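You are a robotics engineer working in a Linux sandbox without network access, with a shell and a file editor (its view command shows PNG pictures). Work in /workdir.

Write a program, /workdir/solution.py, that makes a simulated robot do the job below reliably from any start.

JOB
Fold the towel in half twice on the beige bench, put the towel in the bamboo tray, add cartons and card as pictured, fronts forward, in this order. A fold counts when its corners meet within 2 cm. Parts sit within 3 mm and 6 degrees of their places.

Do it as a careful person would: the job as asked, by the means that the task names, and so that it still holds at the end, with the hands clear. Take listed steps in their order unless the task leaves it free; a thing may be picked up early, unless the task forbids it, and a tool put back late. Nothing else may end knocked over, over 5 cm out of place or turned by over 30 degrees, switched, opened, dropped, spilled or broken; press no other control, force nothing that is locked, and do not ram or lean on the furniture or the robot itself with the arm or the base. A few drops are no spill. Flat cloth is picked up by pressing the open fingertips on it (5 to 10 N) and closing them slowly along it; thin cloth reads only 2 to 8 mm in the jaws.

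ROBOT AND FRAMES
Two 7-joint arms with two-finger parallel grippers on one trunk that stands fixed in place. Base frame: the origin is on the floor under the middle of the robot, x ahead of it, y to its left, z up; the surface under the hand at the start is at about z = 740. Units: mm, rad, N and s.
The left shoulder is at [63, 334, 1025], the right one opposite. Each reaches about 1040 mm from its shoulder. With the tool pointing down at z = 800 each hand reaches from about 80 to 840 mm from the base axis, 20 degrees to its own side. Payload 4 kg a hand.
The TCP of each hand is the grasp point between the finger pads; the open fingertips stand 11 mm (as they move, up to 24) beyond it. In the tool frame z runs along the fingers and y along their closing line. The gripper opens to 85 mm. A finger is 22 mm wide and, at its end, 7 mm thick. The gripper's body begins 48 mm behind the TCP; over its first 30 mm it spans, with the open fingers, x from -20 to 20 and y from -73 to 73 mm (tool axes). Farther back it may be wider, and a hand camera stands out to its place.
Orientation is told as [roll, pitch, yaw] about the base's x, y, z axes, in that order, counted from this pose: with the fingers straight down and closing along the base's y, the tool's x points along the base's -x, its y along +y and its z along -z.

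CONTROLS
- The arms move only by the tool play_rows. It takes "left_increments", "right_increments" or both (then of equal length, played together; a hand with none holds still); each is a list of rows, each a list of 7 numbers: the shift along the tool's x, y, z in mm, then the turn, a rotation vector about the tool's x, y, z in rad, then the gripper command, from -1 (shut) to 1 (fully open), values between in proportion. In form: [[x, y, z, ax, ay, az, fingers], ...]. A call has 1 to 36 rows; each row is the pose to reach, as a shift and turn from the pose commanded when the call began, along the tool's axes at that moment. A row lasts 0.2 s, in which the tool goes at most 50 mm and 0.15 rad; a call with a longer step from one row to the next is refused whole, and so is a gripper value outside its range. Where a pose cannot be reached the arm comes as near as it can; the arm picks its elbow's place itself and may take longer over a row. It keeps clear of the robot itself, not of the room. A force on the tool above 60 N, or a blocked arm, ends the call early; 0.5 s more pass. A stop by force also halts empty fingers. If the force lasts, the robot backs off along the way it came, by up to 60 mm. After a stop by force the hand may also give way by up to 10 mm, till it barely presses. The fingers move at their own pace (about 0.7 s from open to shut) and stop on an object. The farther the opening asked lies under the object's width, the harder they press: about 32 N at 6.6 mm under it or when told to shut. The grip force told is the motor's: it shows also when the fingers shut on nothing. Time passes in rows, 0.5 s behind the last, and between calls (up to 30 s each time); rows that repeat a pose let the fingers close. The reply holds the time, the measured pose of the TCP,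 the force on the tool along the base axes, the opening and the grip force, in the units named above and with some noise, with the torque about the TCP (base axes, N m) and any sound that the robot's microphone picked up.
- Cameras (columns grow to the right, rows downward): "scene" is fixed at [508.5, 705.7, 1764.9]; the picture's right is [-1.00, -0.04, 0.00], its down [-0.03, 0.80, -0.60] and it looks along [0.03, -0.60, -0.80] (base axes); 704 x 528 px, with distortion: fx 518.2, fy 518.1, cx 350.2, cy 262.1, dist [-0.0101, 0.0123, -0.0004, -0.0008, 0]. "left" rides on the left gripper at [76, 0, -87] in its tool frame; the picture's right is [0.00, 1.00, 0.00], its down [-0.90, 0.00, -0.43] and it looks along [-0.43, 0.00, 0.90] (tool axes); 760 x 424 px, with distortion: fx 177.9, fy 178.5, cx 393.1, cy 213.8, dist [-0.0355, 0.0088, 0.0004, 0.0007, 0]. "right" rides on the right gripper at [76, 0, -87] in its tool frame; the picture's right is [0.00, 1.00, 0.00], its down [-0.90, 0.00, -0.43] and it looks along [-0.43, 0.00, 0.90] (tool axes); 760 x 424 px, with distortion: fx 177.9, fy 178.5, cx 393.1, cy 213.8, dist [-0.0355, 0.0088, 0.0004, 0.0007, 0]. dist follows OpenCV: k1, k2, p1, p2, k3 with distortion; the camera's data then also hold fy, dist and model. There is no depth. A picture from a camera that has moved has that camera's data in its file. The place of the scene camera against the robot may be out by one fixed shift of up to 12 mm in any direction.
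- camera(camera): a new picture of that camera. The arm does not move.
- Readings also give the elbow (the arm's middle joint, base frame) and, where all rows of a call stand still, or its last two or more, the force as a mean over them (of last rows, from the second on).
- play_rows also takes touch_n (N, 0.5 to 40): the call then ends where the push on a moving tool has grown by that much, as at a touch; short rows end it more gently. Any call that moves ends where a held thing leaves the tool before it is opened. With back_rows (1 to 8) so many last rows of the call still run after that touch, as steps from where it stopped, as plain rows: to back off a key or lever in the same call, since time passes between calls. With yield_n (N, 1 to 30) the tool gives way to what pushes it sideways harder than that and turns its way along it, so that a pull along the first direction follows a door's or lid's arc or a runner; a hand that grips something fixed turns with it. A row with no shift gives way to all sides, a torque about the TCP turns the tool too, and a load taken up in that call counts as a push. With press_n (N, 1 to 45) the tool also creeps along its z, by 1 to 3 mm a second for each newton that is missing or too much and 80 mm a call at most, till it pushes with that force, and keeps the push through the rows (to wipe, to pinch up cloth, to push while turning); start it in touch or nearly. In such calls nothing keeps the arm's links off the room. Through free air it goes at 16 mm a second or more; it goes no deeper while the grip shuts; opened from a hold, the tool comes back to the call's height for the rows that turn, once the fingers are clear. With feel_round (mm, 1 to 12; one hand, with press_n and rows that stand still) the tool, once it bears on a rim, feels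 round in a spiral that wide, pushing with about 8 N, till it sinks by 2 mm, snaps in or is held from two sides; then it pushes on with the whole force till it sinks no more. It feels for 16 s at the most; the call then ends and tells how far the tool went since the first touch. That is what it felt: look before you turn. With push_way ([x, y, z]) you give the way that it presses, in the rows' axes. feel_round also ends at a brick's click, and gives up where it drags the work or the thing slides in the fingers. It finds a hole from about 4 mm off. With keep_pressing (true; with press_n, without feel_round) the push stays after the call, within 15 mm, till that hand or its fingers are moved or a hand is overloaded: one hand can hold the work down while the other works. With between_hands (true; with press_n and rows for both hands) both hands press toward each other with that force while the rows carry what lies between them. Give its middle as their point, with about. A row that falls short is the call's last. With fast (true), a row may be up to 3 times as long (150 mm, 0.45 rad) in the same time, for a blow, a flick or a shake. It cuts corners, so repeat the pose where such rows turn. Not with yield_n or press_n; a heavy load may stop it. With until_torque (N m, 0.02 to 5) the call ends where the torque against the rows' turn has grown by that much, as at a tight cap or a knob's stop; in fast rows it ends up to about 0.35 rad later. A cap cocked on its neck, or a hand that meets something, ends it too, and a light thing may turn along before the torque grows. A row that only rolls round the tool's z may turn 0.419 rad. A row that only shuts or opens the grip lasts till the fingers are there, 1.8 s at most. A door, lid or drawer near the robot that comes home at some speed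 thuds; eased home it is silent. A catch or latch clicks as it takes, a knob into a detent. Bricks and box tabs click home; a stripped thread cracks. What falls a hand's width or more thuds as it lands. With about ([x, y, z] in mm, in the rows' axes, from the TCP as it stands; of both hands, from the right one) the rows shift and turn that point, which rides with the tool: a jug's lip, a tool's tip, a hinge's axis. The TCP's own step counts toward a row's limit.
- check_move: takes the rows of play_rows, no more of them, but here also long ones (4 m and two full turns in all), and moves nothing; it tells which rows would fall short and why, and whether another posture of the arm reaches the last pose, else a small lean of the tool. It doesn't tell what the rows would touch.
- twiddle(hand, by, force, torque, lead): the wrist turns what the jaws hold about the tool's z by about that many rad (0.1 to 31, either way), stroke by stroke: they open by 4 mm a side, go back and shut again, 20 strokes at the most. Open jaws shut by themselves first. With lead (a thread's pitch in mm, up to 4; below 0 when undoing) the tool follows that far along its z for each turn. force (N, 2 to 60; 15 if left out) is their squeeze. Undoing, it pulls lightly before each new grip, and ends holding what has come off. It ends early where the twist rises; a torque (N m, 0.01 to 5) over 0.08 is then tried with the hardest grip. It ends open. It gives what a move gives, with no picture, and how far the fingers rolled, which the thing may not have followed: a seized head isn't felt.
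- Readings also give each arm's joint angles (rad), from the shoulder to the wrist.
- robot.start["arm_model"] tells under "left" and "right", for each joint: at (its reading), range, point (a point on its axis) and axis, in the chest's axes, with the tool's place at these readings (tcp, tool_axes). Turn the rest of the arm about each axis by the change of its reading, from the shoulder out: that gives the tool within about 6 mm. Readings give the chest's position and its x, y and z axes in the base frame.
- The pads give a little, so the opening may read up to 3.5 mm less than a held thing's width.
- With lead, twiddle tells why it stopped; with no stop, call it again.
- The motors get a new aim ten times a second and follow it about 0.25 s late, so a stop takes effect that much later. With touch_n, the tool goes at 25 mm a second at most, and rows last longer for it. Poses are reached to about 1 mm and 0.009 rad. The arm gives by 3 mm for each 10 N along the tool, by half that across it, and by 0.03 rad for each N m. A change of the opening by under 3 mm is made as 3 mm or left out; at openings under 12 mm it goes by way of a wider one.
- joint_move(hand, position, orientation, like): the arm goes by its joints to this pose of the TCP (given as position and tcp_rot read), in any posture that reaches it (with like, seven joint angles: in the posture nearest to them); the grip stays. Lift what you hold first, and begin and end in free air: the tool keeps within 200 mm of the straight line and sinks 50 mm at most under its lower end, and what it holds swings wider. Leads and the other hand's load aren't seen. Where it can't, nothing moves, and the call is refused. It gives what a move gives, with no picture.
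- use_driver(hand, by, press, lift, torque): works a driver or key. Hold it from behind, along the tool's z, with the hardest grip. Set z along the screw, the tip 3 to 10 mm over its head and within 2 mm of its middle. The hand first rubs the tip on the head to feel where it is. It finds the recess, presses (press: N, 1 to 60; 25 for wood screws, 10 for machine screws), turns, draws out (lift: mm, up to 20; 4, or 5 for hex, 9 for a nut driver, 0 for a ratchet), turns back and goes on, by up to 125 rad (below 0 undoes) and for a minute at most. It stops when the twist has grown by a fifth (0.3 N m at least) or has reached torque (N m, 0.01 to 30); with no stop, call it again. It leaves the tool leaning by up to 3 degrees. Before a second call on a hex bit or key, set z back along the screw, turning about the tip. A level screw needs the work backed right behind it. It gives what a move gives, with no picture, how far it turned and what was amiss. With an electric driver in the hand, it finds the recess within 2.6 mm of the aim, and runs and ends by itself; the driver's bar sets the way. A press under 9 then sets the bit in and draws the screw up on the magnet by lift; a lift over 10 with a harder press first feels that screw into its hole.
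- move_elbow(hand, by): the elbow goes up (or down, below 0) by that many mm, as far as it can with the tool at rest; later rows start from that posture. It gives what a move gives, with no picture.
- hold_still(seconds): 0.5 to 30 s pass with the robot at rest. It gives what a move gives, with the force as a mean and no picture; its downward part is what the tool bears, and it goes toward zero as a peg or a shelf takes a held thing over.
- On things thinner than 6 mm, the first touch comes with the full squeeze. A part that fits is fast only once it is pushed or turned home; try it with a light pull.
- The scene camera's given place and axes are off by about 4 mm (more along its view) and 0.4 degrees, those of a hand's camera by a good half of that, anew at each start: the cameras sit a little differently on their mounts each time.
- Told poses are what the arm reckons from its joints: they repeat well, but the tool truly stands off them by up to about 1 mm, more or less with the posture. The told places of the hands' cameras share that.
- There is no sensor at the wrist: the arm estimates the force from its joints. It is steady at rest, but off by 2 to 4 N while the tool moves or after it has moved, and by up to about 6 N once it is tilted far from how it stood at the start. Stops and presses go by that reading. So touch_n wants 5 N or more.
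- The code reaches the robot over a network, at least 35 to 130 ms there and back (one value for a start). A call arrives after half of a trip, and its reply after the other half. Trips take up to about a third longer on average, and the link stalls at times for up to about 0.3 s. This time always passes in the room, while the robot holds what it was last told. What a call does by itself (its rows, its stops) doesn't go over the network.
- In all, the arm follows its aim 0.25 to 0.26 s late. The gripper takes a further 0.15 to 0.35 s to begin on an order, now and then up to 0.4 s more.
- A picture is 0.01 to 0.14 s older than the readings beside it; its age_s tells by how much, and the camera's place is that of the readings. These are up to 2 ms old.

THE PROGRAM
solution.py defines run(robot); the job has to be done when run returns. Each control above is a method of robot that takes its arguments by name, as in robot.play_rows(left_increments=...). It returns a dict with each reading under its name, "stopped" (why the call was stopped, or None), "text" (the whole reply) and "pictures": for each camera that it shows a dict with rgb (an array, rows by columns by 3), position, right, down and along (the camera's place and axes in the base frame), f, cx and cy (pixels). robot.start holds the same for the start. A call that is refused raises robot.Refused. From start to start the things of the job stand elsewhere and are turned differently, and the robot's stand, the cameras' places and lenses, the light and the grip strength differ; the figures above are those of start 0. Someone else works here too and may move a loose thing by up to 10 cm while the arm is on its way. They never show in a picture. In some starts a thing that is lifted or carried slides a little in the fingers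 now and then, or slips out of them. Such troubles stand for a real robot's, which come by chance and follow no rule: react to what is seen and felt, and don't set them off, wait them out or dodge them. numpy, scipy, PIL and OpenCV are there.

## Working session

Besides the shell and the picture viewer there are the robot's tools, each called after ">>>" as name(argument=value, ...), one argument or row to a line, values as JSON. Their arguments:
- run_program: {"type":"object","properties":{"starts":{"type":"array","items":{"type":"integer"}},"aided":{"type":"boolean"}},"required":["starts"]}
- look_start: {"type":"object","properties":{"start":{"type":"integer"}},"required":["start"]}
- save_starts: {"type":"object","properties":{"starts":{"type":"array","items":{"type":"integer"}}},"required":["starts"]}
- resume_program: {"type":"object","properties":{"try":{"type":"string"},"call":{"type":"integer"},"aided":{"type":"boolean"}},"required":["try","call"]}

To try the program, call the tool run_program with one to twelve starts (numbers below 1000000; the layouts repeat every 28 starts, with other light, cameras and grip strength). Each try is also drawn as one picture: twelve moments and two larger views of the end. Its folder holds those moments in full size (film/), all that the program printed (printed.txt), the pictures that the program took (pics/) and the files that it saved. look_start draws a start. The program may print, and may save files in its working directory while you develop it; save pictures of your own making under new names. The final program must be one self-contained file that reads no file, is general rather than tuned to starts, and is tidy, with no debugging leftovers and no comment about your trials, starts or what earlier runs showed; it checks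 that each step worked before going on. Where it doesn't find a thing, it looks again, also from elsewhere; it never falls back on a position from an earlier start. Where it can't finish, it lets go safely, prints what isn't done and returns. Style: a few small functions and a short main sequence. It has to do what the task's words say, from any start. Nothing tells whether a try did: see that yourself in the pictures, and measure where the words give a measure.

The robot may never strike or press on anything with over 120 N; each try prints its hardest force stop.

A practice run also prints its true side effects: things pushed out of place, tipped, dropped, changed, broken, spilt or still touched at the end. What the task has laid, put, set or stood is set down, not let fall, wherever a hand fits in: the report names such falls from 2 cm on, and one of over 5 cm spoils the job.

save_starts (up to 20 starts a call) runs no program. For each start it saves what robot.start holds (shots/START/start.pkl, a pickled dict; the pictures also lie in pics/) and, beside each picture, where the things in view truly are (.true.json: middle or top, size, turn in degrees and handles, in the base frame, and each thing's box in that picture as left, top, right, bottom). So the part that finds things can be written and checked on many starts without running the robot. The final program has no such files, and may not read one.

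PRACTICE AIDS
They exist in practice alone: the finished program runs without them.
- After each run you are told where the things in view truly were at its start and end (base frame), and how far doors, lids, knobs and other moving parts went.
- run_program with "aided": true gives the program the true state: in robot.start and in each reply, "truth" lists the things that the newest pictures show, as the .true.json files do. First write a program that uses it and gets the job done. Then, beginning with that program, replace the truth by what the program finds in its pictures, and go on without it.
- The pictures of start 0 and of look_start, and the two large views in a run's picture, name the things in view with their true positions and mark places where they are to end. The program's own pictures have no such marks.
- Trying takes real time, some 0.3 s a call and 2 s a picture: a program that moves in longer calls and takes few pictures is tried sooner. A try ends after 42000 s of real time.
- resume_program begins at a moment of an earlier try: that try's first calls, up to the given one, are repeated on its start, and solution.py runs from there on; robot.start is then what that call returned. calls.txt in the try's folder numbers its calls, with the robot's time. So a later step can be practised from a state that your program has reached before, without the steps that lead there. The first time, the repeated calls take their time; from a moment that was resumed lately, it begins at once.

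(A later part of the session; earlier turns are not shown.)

View /workdir/v/m.png

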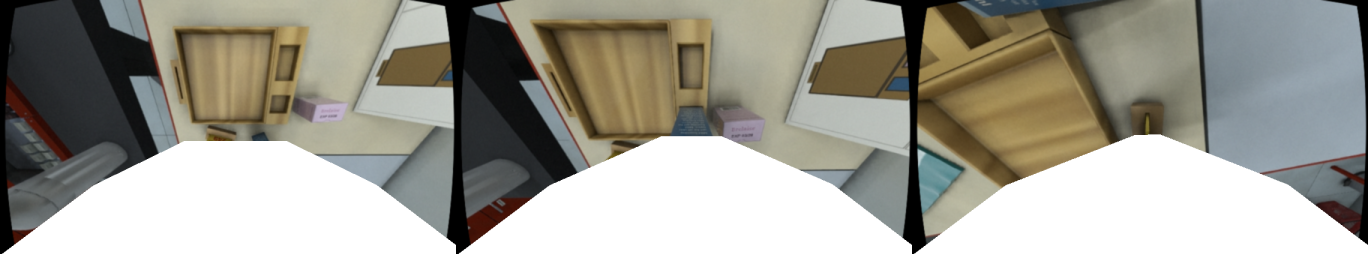

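```bash
cd /workdir && ls && cat src/a_motion.py src/b_vision.py
```

```text
build.sh
dev
dv.py
logs.sh
mont.py
ms.py
order.sh
pics
runs
shots
show.py
solution.py
src
start0
t_a.py
t_b.py
v
vis.py
"""Fold a towel twice, lay it in the tray, then stand two cartons and a price card in the tray."""
import copy

import cv2
import numpy as np
from scipy.spatial.transform import Rotation

X, Y, Z = np.eye(3)
BENCH = 740.0
CLEAR = 915.0
SHOULDER = {'left': np.array([63.0, 334.0, 1025.0]), 'right': np.array([63.0, -334.0, 1025.0])}
SIDE = {'left': 1, 'right': -1}
WRIST_BACK = 310.0
FULL_REACH = 728.0
FINGERS_DOWN = np.diag([-1.0, 1.0, -1.0])


class Trouble(Exception):
    """A step that did not work."""


# ---------------------------------------------------------------- moving the arms
# A pose is [x, y, z, yaw, lean about base x, lean about base y, opening], in mm and degrees.
# A place is a 4 x 4 matrix.

def at(point, z):
    return np.array([point[0], point[1], z], float)


def heading(yaw):
    return np.array([np.cos(np.radians(yaw)), np.sin(np.radians(yaw)), 0.0])


def turned(degrees):
    return Rotation.from_rotvec(degrees, degrees=True).as_matrix()


def nearest_turn(angle, to, period=360.0):
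    return angle - period * np.round((angle - to) / period)


def axes_of(pose):
    return turned([pose[4], pose[5], 0]) @ turned(Z * pose[3]) @ FINGERS_DOWN


def pose_of(point, yaw, opening, lean=(0, 0), tip=(0, 0, 0)):
    """The pose that puts the tool's point `tip` at `point`."""
    pose = np.array([*point, yaw, lean[0], lean[1], opening], float)
    pose[:3] -= axes_of(pose) @ tip
    return pose


def changed(pose, by=(0, 0, 0), z=None, opening=None):
    pose = np.array(pose, float)
    pose[:3] += by
    pose[2] = pose[2] if z is None else z
    pose[6] = pose[6] if opening is None else opening
    return pose


def place_of(point, yaw=0.0, axes=None):
    place = np.eye(4)
    place[:3, :3] = turned(Z * yaw) if axes is None else axes
    place[:3, 3] = point
    return place


def carried(place, points):
    return np.asarray(points, float) @ place[:3, :3].T + place[:3, 3]


def yaw_of(place):
    return np.degrees(np.arctan2(place[1, 0], place[0, 0]))


def tool_place(pose):
    return place_of(pose[:3], axes=axes_of(pose))


def tool_pose(hand, place, opening, last_joint=0.0):
    """The pose for a place of the tool, its yaw wound as that angle of the last joint has it."""
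    axes = place[:3, :3] @ FINGERS_DOWN
    normal = np.cross(Z, axes[:, 2])
    lean = normal / max(np.linalg.norm(normal), 1e-9) * np.degrees(np.arctan2(np.linalg.norm(normal), axes[2, 2]))
    outward = place[:3, 3] - SHOULDER[hand]
    wound = np.degrees(np.arctan2(outward[1], outward[0]) + SIDE[hand] * (np.pi - last_joint))
    return np.array([*place[:3, 3], nearest_turn(yaw_of(turned(-lean) @ axes), wound), lean[0], lean[1], opening])


def to_wrist(hand, pose):
    return pose[:3] - WRIST_BACK * axes_of(pose)[:, 2] - SHOULDER[hand]


def stretch(hand, poses):
    return max(np.linalg.norm(to_wrist(hand, pose)) for pose in poses)


def within_reach(hand, pose, reach=FULL_REACH):
    """The pose, drawn level toward the shoulder as far as the arm's length asks."""
    wrist = to_wrist(hand, pose)
    spare = np.sqrt(reach ** 2 - wrist[2] ** 2) / np.linalg.norm(wrist[:2])
    return changed(pose, by=at(wrist, 0) * min(0.0, spare - 1))


class Arms:
    """Moves the hands through lists of poses and keeps the newest readings."""

    def __init__(self, robot):
        self.robot, self.reading = robot, dict(robot.start)
        self.opening = {hand: 85.0 for hand in SIDE}
        self.mount = {}

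    def pose(self, hand):
        axes = Rotation.from_euler('xyz', self.reading[hand + '_tcp_rot']).as_matrix() @ FINGERS_DOWN
        place = place_of(self.reading[hand + '_position'], axes=axes)
        return tool_pose(hand, place, self.opening[hand], self.reading[hand + '_joint angles'][6])

    def width(self, hand):
        return self.reading[hand + '_gripper_width']

    def play(self, paths, step=45.0, **options):
        """Takes each hand through its poses; returns why the move ended early, or None."""
        rows = {hand: [self.pose(hand)] for hand in paths}
        for leg in zip(*paths.values()):
            spans = [goal - rows[hand][-1] for hand, goal in zip(paths, leg)]
            count = max(max(np.linalg.norm(s[:3]) / step, np.linalg.norm(s[3:6]) / 7.0, 1) for s in spans)
            for hand, goal in zip(paths, leg):
                rows[hand] += list(np.linspace(rows[hand][-1], goal, int(np.ceil(count)) + 1)[1:])
        for first in range(1, len(rows[hand]), 36):
            part = {hand: [within_reach(hand, pose) for pose in path[first:first + 36]] for hand, path in rows.items()}
            try:
                self.reading.update(self.robot.play_rows(
                    **{hand + '_increments': self._increments(hand, path) for hand, path in part.items()}, **options))
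            except self.robot.Refused as refusal:
                return str(refusal)
            self.opening.update({hand: path[-1][6] for hand, path in part.items()})
            if self.reading['stopped']:
                return self.reading['stopped']
            if 'press_n' not in options and any(np.abs(self.pose(hand) - path[-1]).max() > 8 for hand, path in part.items()):
                return 'a pose was not reached'
        return None

    def _increments(self, hand, path):
        now = self.pose(hand)
        back = axes_of(now).T
        return [[*(back @ (pose[:3] - now[:3])).tolist(), *Rotation.from_matrix(back @ axes_of(pose)).as_rotvec().tolist(),
                 float(np.clip(pose[6] / 42.5 - 1, -1, 1))] for pose in path]

    def both(self, paths, **options):
        why = self.play(paths, **options)
        if why:
            raise Trouble(why)

    def move(self, hand, *poses, **options):
        self.both({hand: poses}, **options)

    def feel(self, hand, pose):
        """Moves slowly toward the pose, till the tool touches something; tells whether it did."""
        return self.play({hand: [pose]}, step=5, touch_n=6) is not None

    def grip(self, hand, opening):
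        self.move(hand, changed(self.pose(hand), opening=opening))

    def travel(self, hand, pose):
        """Takes an empty hand up, over everything on the bench, and down to the pose."""
        now = self.pose(hand)
        self.move(hand, changed(now, z=max(now[2], CLEAR)), changed(pose, z=max(pose[2], CLEAR)), pose)

    def picture(self, camera):
        return self.robot.camera(camera=camera)['pictures'][camera]

    def view(self, hand):
        picture, pose = self.picture(hand), self.pose(hand)
        if hand not in self.mount and self.width(hand) > 84:
            self.mount.update(camera_mount(hand, picture, pose))
        return View(picture, pose, self.mount.get(hand), self.width(hand))


# ---------------------------------------------------------------- pictures
# A shape is a list of (shade, points, closed): a convex body or an open chain of edges, inside
# which the named shade is stronger than outside.

def block(xs, ys, zs):
    return np.array([[x, y, z] for x in xs for y in ys for z in zs], float)


SHADES = {
    'dark': lambda r, g, b: -(r + g + b) / 3,
    'teal': lambda r, g, b: g - r,
    'blue': lambda r, g, b: b - r,
    'pink': lambda r, g, b: 1.5 * (r + b - 2 * g),
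    'yellow': lambda r, g, b: 200 * (g - b) / (g + b + 30),
    'bamboo': lambda r, g, b: 250 * (r - b) / (r + b + 30),
}
# Colours by log(red / green), log(blue / green) and the brightest channel.
COLOURS = {
    'teal': lambda r, b, top: (r < -0.27) & (b < 0.02 - 0.2 * r) & (b > -0.15) & (top > 25),
    'blue': lambda r, b, top: (r < -0.15) & (b > 0.04 - 0.25 * r) & (b > 0.13) & (top > 30),
    'pink': lambda r, b, top: (r + b > 0.075) & (r > -0.04) & (b > -0.05) & (b < 0.24) & (top > 55),
    'yellow': lambda r, b, top: (b < -0.5 - 1.2 * np.maximum(r, 0)) & (r > -0.15) & (top > 50),
    'bamboo': lambda r, b, top: (r > 0.03) & (b < -0.24) & (r < 0.5) & (top > 40),
    'red': lambda r, b, top: (r > 0.55) & (b < 0.3) & (top > 50),
}


class View:
    """A picture freed of distortion, with the place of its camera."""

    def __init__(self, picture, pose=None, mount=None, width=85.0):
        self.lens = np.array([[picture['f'], 0, picture['cx']], [0, picture['fy'], picture['cy']], [0, 0, 1]])
        rgb = cv2.undistort(np.asarray(picture['rgb'], np.uint8), self.lens, np.array(picture['dist'], float))
        self.rgb = cv2.GaussianBlur(rgb.astype(np.float32), (0, 0), 0.7)
        self.axes = np.array([picture['right'], picture['down'], picture['along']], float)
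        self.eye = np.array(picture['position'], float) if mount is None else carried(tool_place(pose), mount)
        tips = block((-12, 12), (-width / 2 - 14, width / 2 + 14), (-30, 25 - width ** 2 / 520))
        self.gripper = None if pose is None else carried(tool_place(pose), [*tips, *block((-60, 22), (-78, 78), (-50, -85))])

    def without(self, *bodies):
        """The view with the gripper and the given convex bodies blanked out."""
        view = copy.copy(self)
        view.rgb = self.rgb.copy()
        for body in (self.gripper, *bodies):
            outline = cv2.convexHull(np.clip(self.pixels(body), -3000, 3000).round().astype(np.int32))
            cv2.fillConvexPoly(view.rgb, outline, (np.nan,) * 3)
        return view

    def pixels(self, points):
        seen = (points - self.eye) @ self.axes.T @ self.lens.T
        return seen[..., :2] / np.maximum(seen[..., 2:], 1.0)

    def point(self, pixel, z):
        ray = self.axes.T @ np.linalg.solve(self.lens, [*pixel, 1.0])
        return self.eye + ray * (z - self.eye[2]) / min(ray[2], -1e-6)

    def shade(self, name):
        return SHADES[name](*cv2.split(self.rgb))

    def colour(self, name):
        r, g, b = cv2.split(self.rgb + 1)
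        return COLOURS[name](np.log(r / g), np.log(b / g), np.maximum(np.maximum(r, g), b)) + 0 * g

    def flat(self, image, points):
        """The image's values at a grid of points; NaN outside the picture."""
        return sample(image, self.pixels(points))


def sample(image, pixels):
    return cv2.remap(image, pixels.astype(np.float32), None, cv2.INTER_LINEAR, borderValue=(np.nan,) * 3)


def grid(place, xs, ys):
    return carried(place, np.stack(np.broadcast_arrays(xs[:, None], ys[None, :], 0.0), -1))


def edge_marks(view, part, place, reach):
    """Points on a part's outline, its normals in the picture, and the nearest matching edges there."""
    shade, points, closed = part
    pixels = view.pixels(carried(place, points))
    order = list(cv2.convexHull(pixels.astype(np.float32), returnPoints=False).ravel()) if closed else list(range(len(points)))
    marks, normals = [], []
    for a, b in zip(order, order[1:] + order[:closed]):
        count = int(np.clip(np.linalg.norm(pixels[b] - pixels[a]) / 3, 8, 24))
        normal = (pixels[b] - pixels[a])[::-1] * [1, -1]
        normal *= np.sign(normal @ (pixels[a] - pixels.mean(axis=0))) / (np.linalg.norm(normal) + 1e-9)
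        marks += list(np.linspace(points[a], points[b], 2 * count + 1)[1::2])
        normals += [normal] * count
    marks, normals = np.array(marks), np.array(normals)
    start = view.pixels(carried(place, marks))
    steps = np.arange(-reach - 1.5, reach + 1.6, 0.5)
    profile = np.nan_to_num(sample(view.shade(shade), start[:, None] + steps[:, None] * normals[:, None]), nan=1e4)
    drop = profile[:, :-4] - profile[:, 4:]
    peaks = drop[:, 1:-1] * (drop[:, 1:-1] >= np.maximum(drop[:, :-2], drop[:, 2:]))
    best = 1 + np.argmax(peaks * (1 - 0.4 * np.abs(steps[3:-3]) / reach), axis=1)
    before, peak, after = (drop[np.arange(len(best)), best + k] for k in (-1, 0, 1))
    visible = profile.max(axis=1) < 1e4
    found = visible & (peaks.max(axis=1) > 6)
    offset = steps[2:-2][best] + 0.25 * found * (before - after) / np.minimum(before - 2 * peak + after, -1e-6)
    return marks, normals, start + offset[:, None] * normals, found * np.sqrt(np.clip(peak / 20, 0, 1)), visible


def fit(views, shape, place, play, reaches=(7, 4, 2.5, 2)):
    """Moves a shape onto its edges, with the given play (mm and degrees, in its own axes).

    Returns the place and the share of the visible outline that lies on an edge."""
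    def moved(change):
        return place @ place_of(change[:3], axes=turned(change[3:]))

    def misses(change):
        return np.concatenate([((view.pixels(carried(moved(change), marks)) - aims) * normals).sum(axis=1)
                               for view, (marks, normals, aims, _, _) in matches])

    change, play = np.zeros(6), np.maximum(play, 1e-3)
    for reach in reaches:
        matches = [(view, edge_marks(view, part, moved(change), reach)) for view in views for part in shape]
        strength, visible = (np.concatenate([match[k] for _, match in matches]) for k in (3, 4))
        for _ in range(5):
            miss = np.where(strength > 0, misses(change), 0)
            slopes = np.stack([misses(change + step) - misses(change - step) for step in np.eye(6) * 0.05], 1) * 10
            weight = strength / (1 + (4 * miss / reach) ** 2)
            change -= np.linalg.solve(slopes.T @ (weight[:, None] * slopes) + np.diag(1 / play ** 2),
                                      slopes.T @ (weight * miss) + change / play ** 2)
    return moved(change), np.mean((strength > 0) & (np.abs(misses(change)) < 1.2)) / max(np.mean(visible), 0.3)


PAD = np.array([[-11.6, 43.3, -23], [-11.6, 42.6, 8], [10.4, 42.6, 8], [10.4, 49.6, 8], [10.4, 49.6, 1]])
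FINGERS = [('dark', PAD * [1, side, 1], False) for side in (1, -1)]


def camera_mount(hand, picture, pose):
    """{hand: where its camera sits in the tool frame}, from where it sees the open fingers; empty if it doesn't."""
    view = View(picture)
    tool, share = fit([view], FINGERS, tool_place(pose), (2, 2, 2, 0, 0, 0))
    return {hand: tool[:3, :3].T @ (view.eye - tool[:3, 3])} if share > 0.7 else {}
```

```bash
cd /workdir && cat src/c_things.py src/e_items.py
```

```text
# ---------------------------------------------------------------- finding the tray, the cartons and the card
# The tray's origin is under the middle of the towel's compartment, x toward the pockets. An item's
# origin is the middle of its foot, x along its width, and its front faces -y.

TRAY = [('bamboo', block((-104.4, 170), (-105.2, 105.6), (0, 29)), True),
        ('bamboo', np.array([[-108, -49.7, 24.6], [-127.4, -49.7, 24.6], [-127.4, 49.7, 24.6], [-108, 49.7, 24.6]]), False),
        ('dark', block((113, 160.8), (-74, -25.9), (29.8,)), True),
        ('dark', block((115, 158.8), (7.2, 76.6), (29.8,)), True),
        ('dark', block((-120.2, -115.3), (-36.4, 36.4), (24.6,)), True)]
TRAY_FLOOR = 5.0


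class Item:
    """`sunk`: how deep it sits in its seat, `hold`: how far under its top it is gripped,
    `rest`: the height of its foot and how much of it is hidden where it is found."""

    def __init__(self, name, colour, size, seat, sunk, hold, rest=(0, 0)):
        self.name, self.colour, self.size = name, colour, np.array(size, float)
        self.sunk, self.hold, self.rest = sunk, hold, rest
        self.seat = place_of([*seat, TRAY_FLOOR], -90)
        self.radius = np.hypot(*size[:2]) / 2

    def shape(self, hidden=0):
        width, depth, height = self.size
        return [(self.colour, block((-width / 2, width / 2), (-depth / 2, depth / 2), (hidden, height)), True)]


WASH = Item('blue carton', 'blue', (44, 44, 135), (137, -50), sunk=25, hold=17)
CREAM = Item('pink carton', 'pink', (66, 40, 90), (137, 42), sunk=25, hold=6)
CARD = Item('price card', 'yellow', (70, 3, 62), (-117.7, 0), sunk=20, hold=10, rest=(5, 17))


def tray_in(view, guess=None):
    """The tray's place in the view, or None."""
    xs, ys = np.arange(150, 950, 4.0), np.arange(-650, 350, 4.0)
    wood = np.nan_to_num(view.flat(view.colour('bamboo'), grid(place_of(Z * (BENCH + 25)), xs, ys)))
    across = np.arange(-220, 221, 4.0)
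    tries = []
    for yaw in range(-32, 33, 4):
        x, y, _ = np.abs(grid(place_of([-32, 0, 0], -yaw), across, across)).transpose(2, 0, 1)
        beyond = np.maximum(x - 138, y - 106)
        rim = (beyond < 0) & ((beyond > -20) | (grid(place_of([0, 0, 0], -yaw), across, across)[..., 0] > 100))
        around = (beyond > 4) & (beyond < 24)
        score = cv2.filter2D(wood, -1, (rim / rim.sum() - around / around.sum()).astype(np.float32), borderType=cv2.BORDER_CONSTANT)
        row, column = np.unravel_index(np.argmax(score), score.shape)
        tries.append((score[row, column], place_of([xs[row], ys[column], BENCH], yaw)))
    guesses = [max(tries, key=lambda each: each[0])[1]] + ([] if guess is None else [guess])
    place, share = max((fit([view], TRAY, each, (10, 10, 0.5, 0, 0, 4), (9, 6, 4, 2.5, 2)) for each in guesses), key=lambda each: each[1])
    return place if share > 0.45 else None


def centroid(outline):
    moments = cv2.moments(outline)
    return np.array([moments['m10'], moments['m01']]) / max(moments['m00'], 1e-9)


def sightings(view, item):
    """Where the view shows the item's colour in the item's outline, as (overlap, place), best first."""
    mask = cv2.morphologyEx(np.nan_to_num(view.colour(item.colour)), cv2.MORPH_CLOSE, np.ones((3, 3)))
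    corners = item.shape(item.rest[1])[0][1]
    foot, middle = BENCH + item.rest[0], BENCH + item.rest[0] + corners[:, 2].mean()
    found = []
    for contour in cv2.findContours(mask.astype(np.uint8), cv2.RETR_EXTERNAL, cv2.CHAIN_APPROX_SIMPLE)[0]:
        blob = cv2.convexHull(contour).astype(np.float32)
        aim = view.point(centroid(blob), middle)
        if cv2.contourArea(contour) < 25 or not 200 < aim[0] < 1000 or abs(aim[1]) > 750:
            continue
        tries = []
        for yaw in range(0, 180, 10):
            place = place_of(at(aim, foot), yaw)
            for _ in range(3):
                outline = cv2.convexHull(view.pixels(carried(place, corners)).astype(np.float32))
                place[:3, 3] += aim - view.point(centroid(outline), middle)
            common = cv2.intersectConvexConvex(outline, blob)[0]
            tries.append((common / (cv2.contourArea(outline) + cv2.contourArea(blob) - common), place))
        found.append(max(tries, key=lambda each: each[0]))
    return sorted(found, key=lambda each: -each[0])


def standing(views, item, place):
    return fit(views, item.shape(item.rest[1]), place, (8, 8, 0.3, 0, 0, 8))


# Print on the cartons' tops, as (weight, half width, nearest y, farthest y): the pink carton's dark
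# date line, and the blue carton's white name and the dark thumb notch at its front edge.
TOP_PRINT = {CREAM: [(-2, 17, -9, -4), (1, 17, -13, -11), (1, 17, -2, 0)],
             WASH: [(2, 11, -1.5, 1.5), (-1, 11, 4, 7), (-1, 11, -7, -4),
                    (-2.5, 2.5, -16.7, -15.7), (1.25, 2.5, -14, -13), (1.25, 2.5, -19.7, -18.7),
                    (2.5, 14, -16.7, -15.7), (-1.25, 14, -14, -13), (-1.25, 14, -19.7, -18.7)]}


def front_scores(view, item, place, turns):
    """For each turn of the place, how much the view speaks for the item's front facing its -y."""
    scores = []
    for turn in turns:
        frame = place @ place_of(Z * item.size[2], turn)
        if item is CARD:
            facing = frame[:3, 1] @ (view.eye - frame[:3, 3]) / np.linalg.norm(view.eye - frame[:3, 3])
            face = grid(frame @ place_of(-Z * 24, axes=turned(X * 90)), np.arange(-25, 26), np.arange(-16, 17))
            red, green, _ = cv2.split(view.flat(view.rgb, face) + 10)
            printed = np.std(np.log(red / green))
            scores.append(-np.sign(facing) * np.clip(printed - 0.06, -0.06, 0.06) * (abs(facing) > 0.4))
        else:
            bright = np.log(view.rgb.max(axis=2) + 5)
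            scores.append(max(sum(weight * np.mean(view.flat(bright, grid(frame, np.linspace(-half, half, 15), np.linspace(near, far, 4) + slack)))
                                  for weight, half, near, far in TOP_PRINT[item]) for slack in (-0.8, 0, 0.8)))
    return np.nan_to_num(scores)


# ---------------------------------------------------------------- the cartons and the card

PARKED = {'left': pose_of([400, 540, 1020], 90, 85), 'right': pose_of([340, -540, 1020], -90, 85)}
CARRY = 790.0
LOOKOUTS = [(480, -330, 1040), (600, -400, 980), (400, -420, 980), (600, -220, 980), (400, -130, 1020)]


def lookout(arms, point, yaw=-90.0, back=0.0):
    """The right hand's view with the tool at the point, or that far behind it as seen from the camera."""
    pose = tool_pose('right', place_of(point + back * heading(yaw), axes=axes_of(pose_of(point, yaw, 85))), 85)
    arms.travel('right', within_reach('right', pose, 715))
    return arms.view('right')


def find_tray(arms, guess=None):
    spots = ([] if guess is None else [carried(guess, [20, -60, 220])]) + LOOKOUTS
    for spot in spots:
        view = lookout(arms, np.array(spot, float))
        tray = tray_in(view.without(), guess)
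        if tray is not None:
            return tray, view
    raise Trouble('the tray was not found')


def examine(arms, item, place):
    """Looks closely at an item; returns its place, turned so that its front is its -y, or None."""
    turns = (0, 90, 180, 270) if item is WASH else (0, 180)
    facing = nearest_turn(yaw_of(place) + 90, -90, 180) if item is CARD else -90
    scores = np.zeros(len(turns))
    for yaw in (facing, facing - 180, facing):
        view = lookout(arms, at(place[:3, 3], 940 if item is WASH else CLEAR), yaw, -75 if item is CARD else 50)
        overlap, seen = next(iter(sightings(view, item)), (0, None))
        if overlap < 0.5:
            return None
        seen = standing([view], item, seen)[0]
        seen = place_of(seen[:3, 3], nearest_turn(yaw_of(seen), yaw_of(place), turns[1]))
        scores = scores * (np.linalg.norm(seen[:3, 3] - place[:3, 3]) < 8) + front_scores(view, item, seen, turns)
        place = seen
        if np.diff(np.sort(scores))[-1] > 0.07:
            return place @ place_of([0, 0, 0], turns[np.argmax(scores)])
    return None


def find_item(arms, item, view):
    """The item's place, from what the view and, if need be, further views suggest."""
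    for spot in LOOKOUTS:
        for overlap, guess in sightings(view, item)[:2]:
            place = examine(arms, item, guess) if overlap > 0.35 else None
            if place is not None:
                return place
        view = lookout(arms, np.array(spot, float))
    raise Trouble('the %s was not found standing' % item.name)


def holding(item, place, grasp, opening, rise=0.0):
    """The right hand's pose with the item at the place, raised by so much; `grasp` is the item's place in the tool."""
    return changed(tool_pose('right', place @ np.linalg.inv(grasp), opening), by=Z * rise)


def choose_grasp(item, places):
    """From above by front and back, leaning only as much as the arm's reach asks."""
    def grasp(lean):
        return np.linalg.inv(place_of(Z * (item.size[2] - item.hold), axes=turned(Y * lean) @ FINGERS_DOWN))

    def cost(lean):
        return max(stretch('right', [holding(item, place, grasp(lean), 0, 35) for place in places]), 720) + abs(lean) / 20

    return grasp(min(range(-15, 16, 5), key=cost))


def pick(arms, item, place, grasp):
    """Grips the item gently; returns its place in the tool."""
    depth = item.size[1]
    arms.travel('right', holding(item, place, grasp, 85, item.hold + 30))
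    view = arms.view('right')
    seen, share = fit([view], item.shape(item.rest[1]), place, (0.5 if item is CARD else 3, 3, 0.3, 0, 0, 2))
    if share < 0.45 or np.linalg.norm(seen[:3, 3] - place[:3, 3]) > 5:
        raise Trouble('the %s is no longer where it was' % item.name)
    arms.move('right', holding(item, seen, grasp, depth + 20, item.hold + 30))
    if arms.feel('right', holding(item, seen, grasp, depth + 20)):
        raise Trouble('the fingers met something at the %s' % item.name)
    arms.grip('right', max(depth - 4, 0))
    if abs(arms.width('right') - depth) > min(depth / 2, 2.5):
        raise Trouble('the %s is not between the fingers' % item.name)
    held = np.linalg.inv(tool_place(arms.pose('right'))) @ seen
    return place_of([held[0, 3], 0, held[2, 3]], axes=grasp[:3, :3])


def way_round(start, goal, obstacles):
    """The corner of the shortest way with one corner that keeps off the (point, radius) obstacles, or None."""
    def free(a, b):
        line = np.linspace(a, b, 30)
        return all(np.linalg.norm(line - point, axis=1).min() >= min(radius, np.linalg.norm(start - point) - 1)
                   for point, radius in obstacles)

    corners = [np.array([x, y]) for x in np.arange(max(start[0], goal[0]), min(start[0], goal[0]) - 250, -20)
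               for y in np.linspace(start[1], goal[1], 9)]
    corners.sort(key=lambda corner: np.linalg.norm(corner - start) + np.linalg.norm(corner - goal))
    return next((corner for corner in corners if free(start, corner) and free(corner, goal)), None)


def carry(arms, item, grasp, goal, others):
    """Lifts the held item and takes it to above the goal, round the other items or else over them."""
    now = arms.pose('right')
    start = (tool_place(now) @ grasp)[:3, 3]
    corner = way_round(start[:2], goal[:2, 3], [(place[:2, 3], item.radius + other.radius + 12) for other, place in others])
    foot = CARRY if corner is not None else max(place[2, 3] + other.size[2] for other, place in others) + 12
    lifted, over = changed(now, by=Z * (foot - start[2])), holding(item, goal, grasp, now[6], foot - goal[2, 3])
    arms.move('right', lifted, step=15)
    middle = (lifted + over) / 2
    middle[:2] = middle[:2] if corner is None else corner
    arms.move('right', middle, over, step=25)


def aim(arms, item, grasp, tray, nudge):
    """Holds the item just over its seat, by what the camera sees of both; returns grasp and tray as seen."""
    for _ in range(4):
        over = holding(item, tray @ place_of(nudge) @ item.seat, grasp, arms.opening['right'], item.sunk + 7)
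        arms.move('right', over, step=15)
        view, tool = arms.view('right'), tool_place(arms.pose('right'))
        seen, share = fit([view], item.shape(), tool @ grasp, (4, 0.7, 4, 0.2, 1.5, 0.3))
        if share < 0.4:
            raise Trouble('the %s is not seen in the fingers' % item.name)
        grasp = np.linalg.inv(tool) @ seen
        tray = tray_in(view.without(carried(seen, item.shape()[0][1])), tray)
        if tray is None:
            raise Trouble('the tray is no longer where it was')
        if np.linalg.norm((np.linalg.inv(tray @ place_of(nudge) @ item.seat) @ seen)[:2, 3]) < 0.6:
            break
    return grasp, tray


def insert(arms, item, grasp, tray):
    """Lowers the held item till it stands on the floor of its seat; returns the tray's place."""
    for nudge in ((0, 0), (0, 0), (1, 0), (-1, 0), (0, 1.5), (0, -1.5), (1.5, 1.5), (-1.5, -1.5)):
        nudge = np.array([*nudge, 0.0])
        grasp, tray = aim(arms, item, grasp, tray, nudge)
        arms.feel('right', holding(item, tray @ place_of(nudge) @ item.seat, grasp, arms.opening['right'], -6))
        if (tool_place(arms.pose('right')) @ grasp)[2, 3] < BENCH + TRAY_FLOOR + 6:
            return tray
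        arms.move('right', changed(arms.pose('right'), by=Z * 8))
    raise Trouble('the %s does not go into its seat' % item.name)


def let_go(arms, item):
    arms.grip('right', item.size[1] + 20)
    arms.move('right', changed(arms.pose('right'), by=Z * (item.hold + 35)), step=20)


def is_seated(view, item, tray):
    seat = tray @ item.seat
    seen, share = fit([view], item.shape(item.sunk), seat, (4, 4, 2, 0, 0, 4))
    return share > 0.5 and np.linalg.norm(seen[:3, 3] - seat[:3, 3]) < 4


def add_item(arms, item, tray):
    """Stands one item in its seat; returns the tray's place."""
    why = None
    for attempt in range(6):
        tray, view = find_tray(arms, tray)
        if attempt and is_seated(view, item, tray):
            return tray
        place = find_item(arms, item, view)
        others = [(other, tray @ other.seat if ITEMS.index(other) < ITEMS.index(item) else find_rough(view, other))
                  for other in ITEMS if other is not item]
        others = [(other, where) for other, where in others if where is not None]
        grasp = choose_grasp(item, [place, tray @ item.seat])
        try:
            grasp = pick(arms, item, place, grasp)
            carry(arms, item, grasp, tray @ item.seat, others)
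            tray = insert(arms, item, grasp, tray)
        except Trouble as trouble:
            why = trouble
            note('trouble', trouble)
            if arms.opening['right'] < item.size[1] and arms.width('right') > item.size[1] - min(item.size[1] / 2, 2.5):
                carry(arms, item, grasp, place, others)
                arms.feel('right', holding(item, place, grasp, arms.opening['right'], -4))
        let_go(arms, item)
    raise Trouble(why)


def find_rough(view, item):
    overlap, place = next(iter(sightings(view, item)), (0, None))
    return place if overlap > 0.3 else None


ITEMS = [WASH, CREAM, CARD]
```

```bash
cd /workdir && cat src/dbg.py dev/f2.py dv.py build.sh ms.py logs.sh order.sh; ls dev runs
```

```text
# ---- development overlay
import os, pickle, time, builtins
np.set_printoptions(precision=1, suppress=True, linewidth=220)
_log = open('log.txt', 'w'); _shots = []
def log(*a): builtins.print(*a, file=_log, flush=True)
def variant(n):
    for k in range(n):
        try:
            os.close(os.open('/tmp/variant_%d' % k, os.O_CREAT | os.O_EXCL)); return k
        except FileExistsError: pass
    return 0
def thing(T, name, key='centre'):
    T = T['truth'] if isinstance(T, dict) and 'truth' in T else T
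    T = T.get('things', []) if isinstance(T, dict) else (T or [])
    return next((t for t in T if t['name'] == name and key in t), None)
_play, _TAG, TRUTH = Arms.play, [''], {}
def note_truth(r):
    T = r.get('truth'); T = T.get('things', []) if isinstance(T, dict) else (T or [])
    for t in T: TRUTH[t['name'] + ('' if 'centre' in t else ' top')] = t
def _dplay(self, paths, step=45.0, **o):
    r = _play(self, paths, step, **o); L = self.reading; note_truth(L)
    extra = [l[:200] for l in L['text'].split('\n') if not l.startswith(('left_', 'right_', 'chest', 'clock')) and 'joints allow' not in l]
    log('  [%.0f]' % L['clock'], ' | '.join('%s %s e=%s F=%s w=%s ff=%s q7=%.1f q3=%.1f' % (h[0], np.round(self.pose(h)[:6]).astype(int).tolist(), np.round((self.pose(h) - paths[h][-1])[:6], 1).tolist(), L[h + '_ft_force'], L[h + '_gripper_width'], L[h + '_finger_force'], L[h + '_joint angles'][6], L[h + '_joint angles'][2]) for h in paths).replace(', ', ','), list(o), r or '', 'NOTE %s' % extra if extra else '')
    return r
def _dpicture(self, camera, tag=None):
    import sys
    r = self.robot.camera(camera=camera); note_truth(r); pic = r['pictures'][camera]
    tag = tag or sys._getframe(1).f_code.co_name + ':' + sys._getframe(2).f_code.co_name
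    log('  pic', len(_shots), camera, tag)
    _shots.append(dict(tag=tag, cam=camera, pic=pic, truth=r.get('truth'), pose={h: self.pose(h) for h in SIDE}, width={h: self.width(h) for h in SIDE}))
    return pic
Arms.play, Arms.picture = _dplay, _dpicture
def save():
    out = []
    for s in _shots:
        s = dict(s); s['pic'] = dict(s['pic']); s['pic']['rgb'] = cv2.imencode('.png', s['pic']['rgb'])[1]; out.append(s)
    pickle.dump(out, open('shots.pkl', 'wb'))
def note(*a): log('#', *a)
def traced(*names):
    def fmt(v):
        if isinstance(v, np.ndarray) and v.shape == (4, 4): return '<%.1f,%.1f,%.1f|%.1f>' % (*v[:3, 3], yaw_of(v))
        if isinstance(v, Item): return v.colour
        if isinstance(v, (tuple, list)): return '(' + ','.join(fmt(k) for k in v[:6]) + ')'
        if isinstance(v, (View, Arms)): return ''
        if isinstance(v, (float, np.floating)): return '%.2f' % v
        if isinstance(v, np.ndarray): return str(np.round(v, 2).tolist()).replace(', ', ',')[:200]
        return str(v)[:200]
    for n in names:
        def wrap(f, n=n):
            def g(*a, **k):
                try: r = f(*a, **k)
                except Trouble as t: log('!', n, str(t)[:150]); raise
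                log('>', n, *[fmt(x) for x in a if isinstance(x, (Item, str))], '=', fmt(r)); return r
            return g
        if n in globals(): globals()[n] = wrap(globals()[n])

traced('find_tray','examine','front_scores','pick','aim','insert','is_seated','way_round','camera_mount','add_item')
def run(robot):
    log('variant', variant(12)); a = Arms(robot)
    try:
        a.both({'left': [PARKED['left']], 'right': [pose_of(LOOKOUTS[0], -90, 85)]})
        tray = None
        for item in ITEMS: tray = add_item(a, item, tray)
    except Trouble as t: print('NOT DONE', t)
    finally: save()
import glob as _g
exec(''.join(open(f).read() for f in sorted(_g.glob('src/[a-f]_*.py'))))
from vis import load, th
from mont import mont
np.set_printoptions(precision=2,suppress=True,linewidth=200)
def views(S):
    M={}
    for x in S:
        h=x['cam']
        if h=='scene': x['v']=View(x['pic']); continue
        if h not in M and x['width'][h]>84: M.update(camera_mount(h,x['pic'],x['pose'][h]))
        x['v']=View(x['pic'],x['pose'][h],M.get(h),x['width'][h])
    return M
def note(*a): pass
def draw(v,shape,pl,crop=None,sc=3,reach=2.5):
    uv=np.vstack([v.pixels(carried(pl,p[1])) for p in shape])
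    x0,y0=np.maximum(uv.min(0)-12,0).astype(int); x1,y1=(uv.max(0)+12).astype(int)
    if crop: x0,y0,x1,y1=crop
    im=cv2.resize(np.nan_to_num(v.rgb[y0:y1,x0:x1,::-1]).astype('u1'),None,fx=sc,fy=sc,interpolation=cv2.INTER_CUBIC).copy()
    for part in shape:
        m,n,aim,st,_=edge_marks(v,part,pl,reach); uv=v.pixels(carried(pl,m))
        for q,w,k in zip(uv,aim,st):
            cv2.circle(im,tuple(((q-[x0,y0]+.5)*sc).astype(int)),1,(0,0,255),-1)
            if k>0: cv2.circle(im,tuple(((w-[x0,y0]+.5)*sc).astype(int)),1,(0,255,0),-1)
    return im
#!/bin/bash
cat src/[a-f]_*.py src/dbg.py dev/$1.py > solution.py; rm -f /tmp/variant_*; python3 -m pyflakes solution.py 2>/dev/null; python3 -c "import ast;ast.parse(open('solution.py').read())"
import sys
from mont import *
from vis import *
# ms.py runno starts cams tags scale [x0 y0 x1 y1 [cols]]   (tag '#3' = index)
n=int(sys.argv[1]); cam=sys.argv[3]; tags=sys.argv[4].split(','); sc=float(sys.argv[5]); crop=(slice(None),slice(None))
if len(sys.argv)>9: x0,y0,x1,y1=map(int,sys.argv[6:10]); crop=(slice(y0,y1),slice(x0,x1))
ims=[];lab=[]
for s in sys.argv[2].split(','):
    S=load(n,s)
    for t in tags:
        k=[S[int(t[1:])]] if t[0]=='#' else [x for x in S if t in x['tag'] and x['cam'] in cam.split(',')]
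        ims.append(k[-1]['pic']['rgb'][crop][...,::-1] if k else np.zeros((10,10,3),np.uint8)); lab.append(s+' '+t)
mont(ims,int(sys.argv[10]) if len(sys.argv)>10 else len(tags),'v/m.png',sc,lab)
#!/bin/bash
# logs of the last run_program call; optional grep pattern
n=${2:-$(ls -d runs/* | tail -1 | sed 's/runs\/\([0-9]*\)_.*/\1/')}
for d in $(grep -H '^variant' runs/${n}_*/log.txt | sort -t' ' -k2n | cut -d: -f1); do echo "== $d"; grep -E "${1:-.}" $d; done
#!/bin/bash
./logs.sh variant $1 | grep == | sed 's/.*start\([0-9]*\).*/\1/' | paste -sd,
dev:
e1.py
e10.py
e2.py
e3.py
e4.py
e5.py
e6.py
e7.py
e8.py
e9.py
f1.py
f2.py
lib0.py

runs:
003_start13
004_start13
005_start18
006_start18
007_start18
008_start102
008_start18
008_start46
008_start74
009_start102
009_start130
009_start158
009_start18
009_start186
009_start214
009_start46
009_start74
010_start102
010_start130
010_start158
010_start18
010_start46
010_start74
011_start102
011_start130
011_start158
011_start18
011_start186
011_start214
011_start242
011_start270
011_start298
011_start326
011_start46
011_start74
012_start102
012_start130
012_start158
012_start18
012_start186
012_start214
012_start242
012_start270
012_start298
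012_start326
012_start46
012_start74
013_start102
013_start130
013_start158
013_start18
013_start186
013_start214
013_start242
013_start270
013_start298
013_start326
013_start46
013_start74
014_start102
014_start130
014_start158
014_start18
014_start186
014_start214
014_start242
014_start270
014_start298
014_start326
014_start46
014_start74
015_start0
015_start1
015_start11
015_start14
015_start16
015_start2
015_start21
015_start22
015_start4
015_start5
015_start6
015_start9
```

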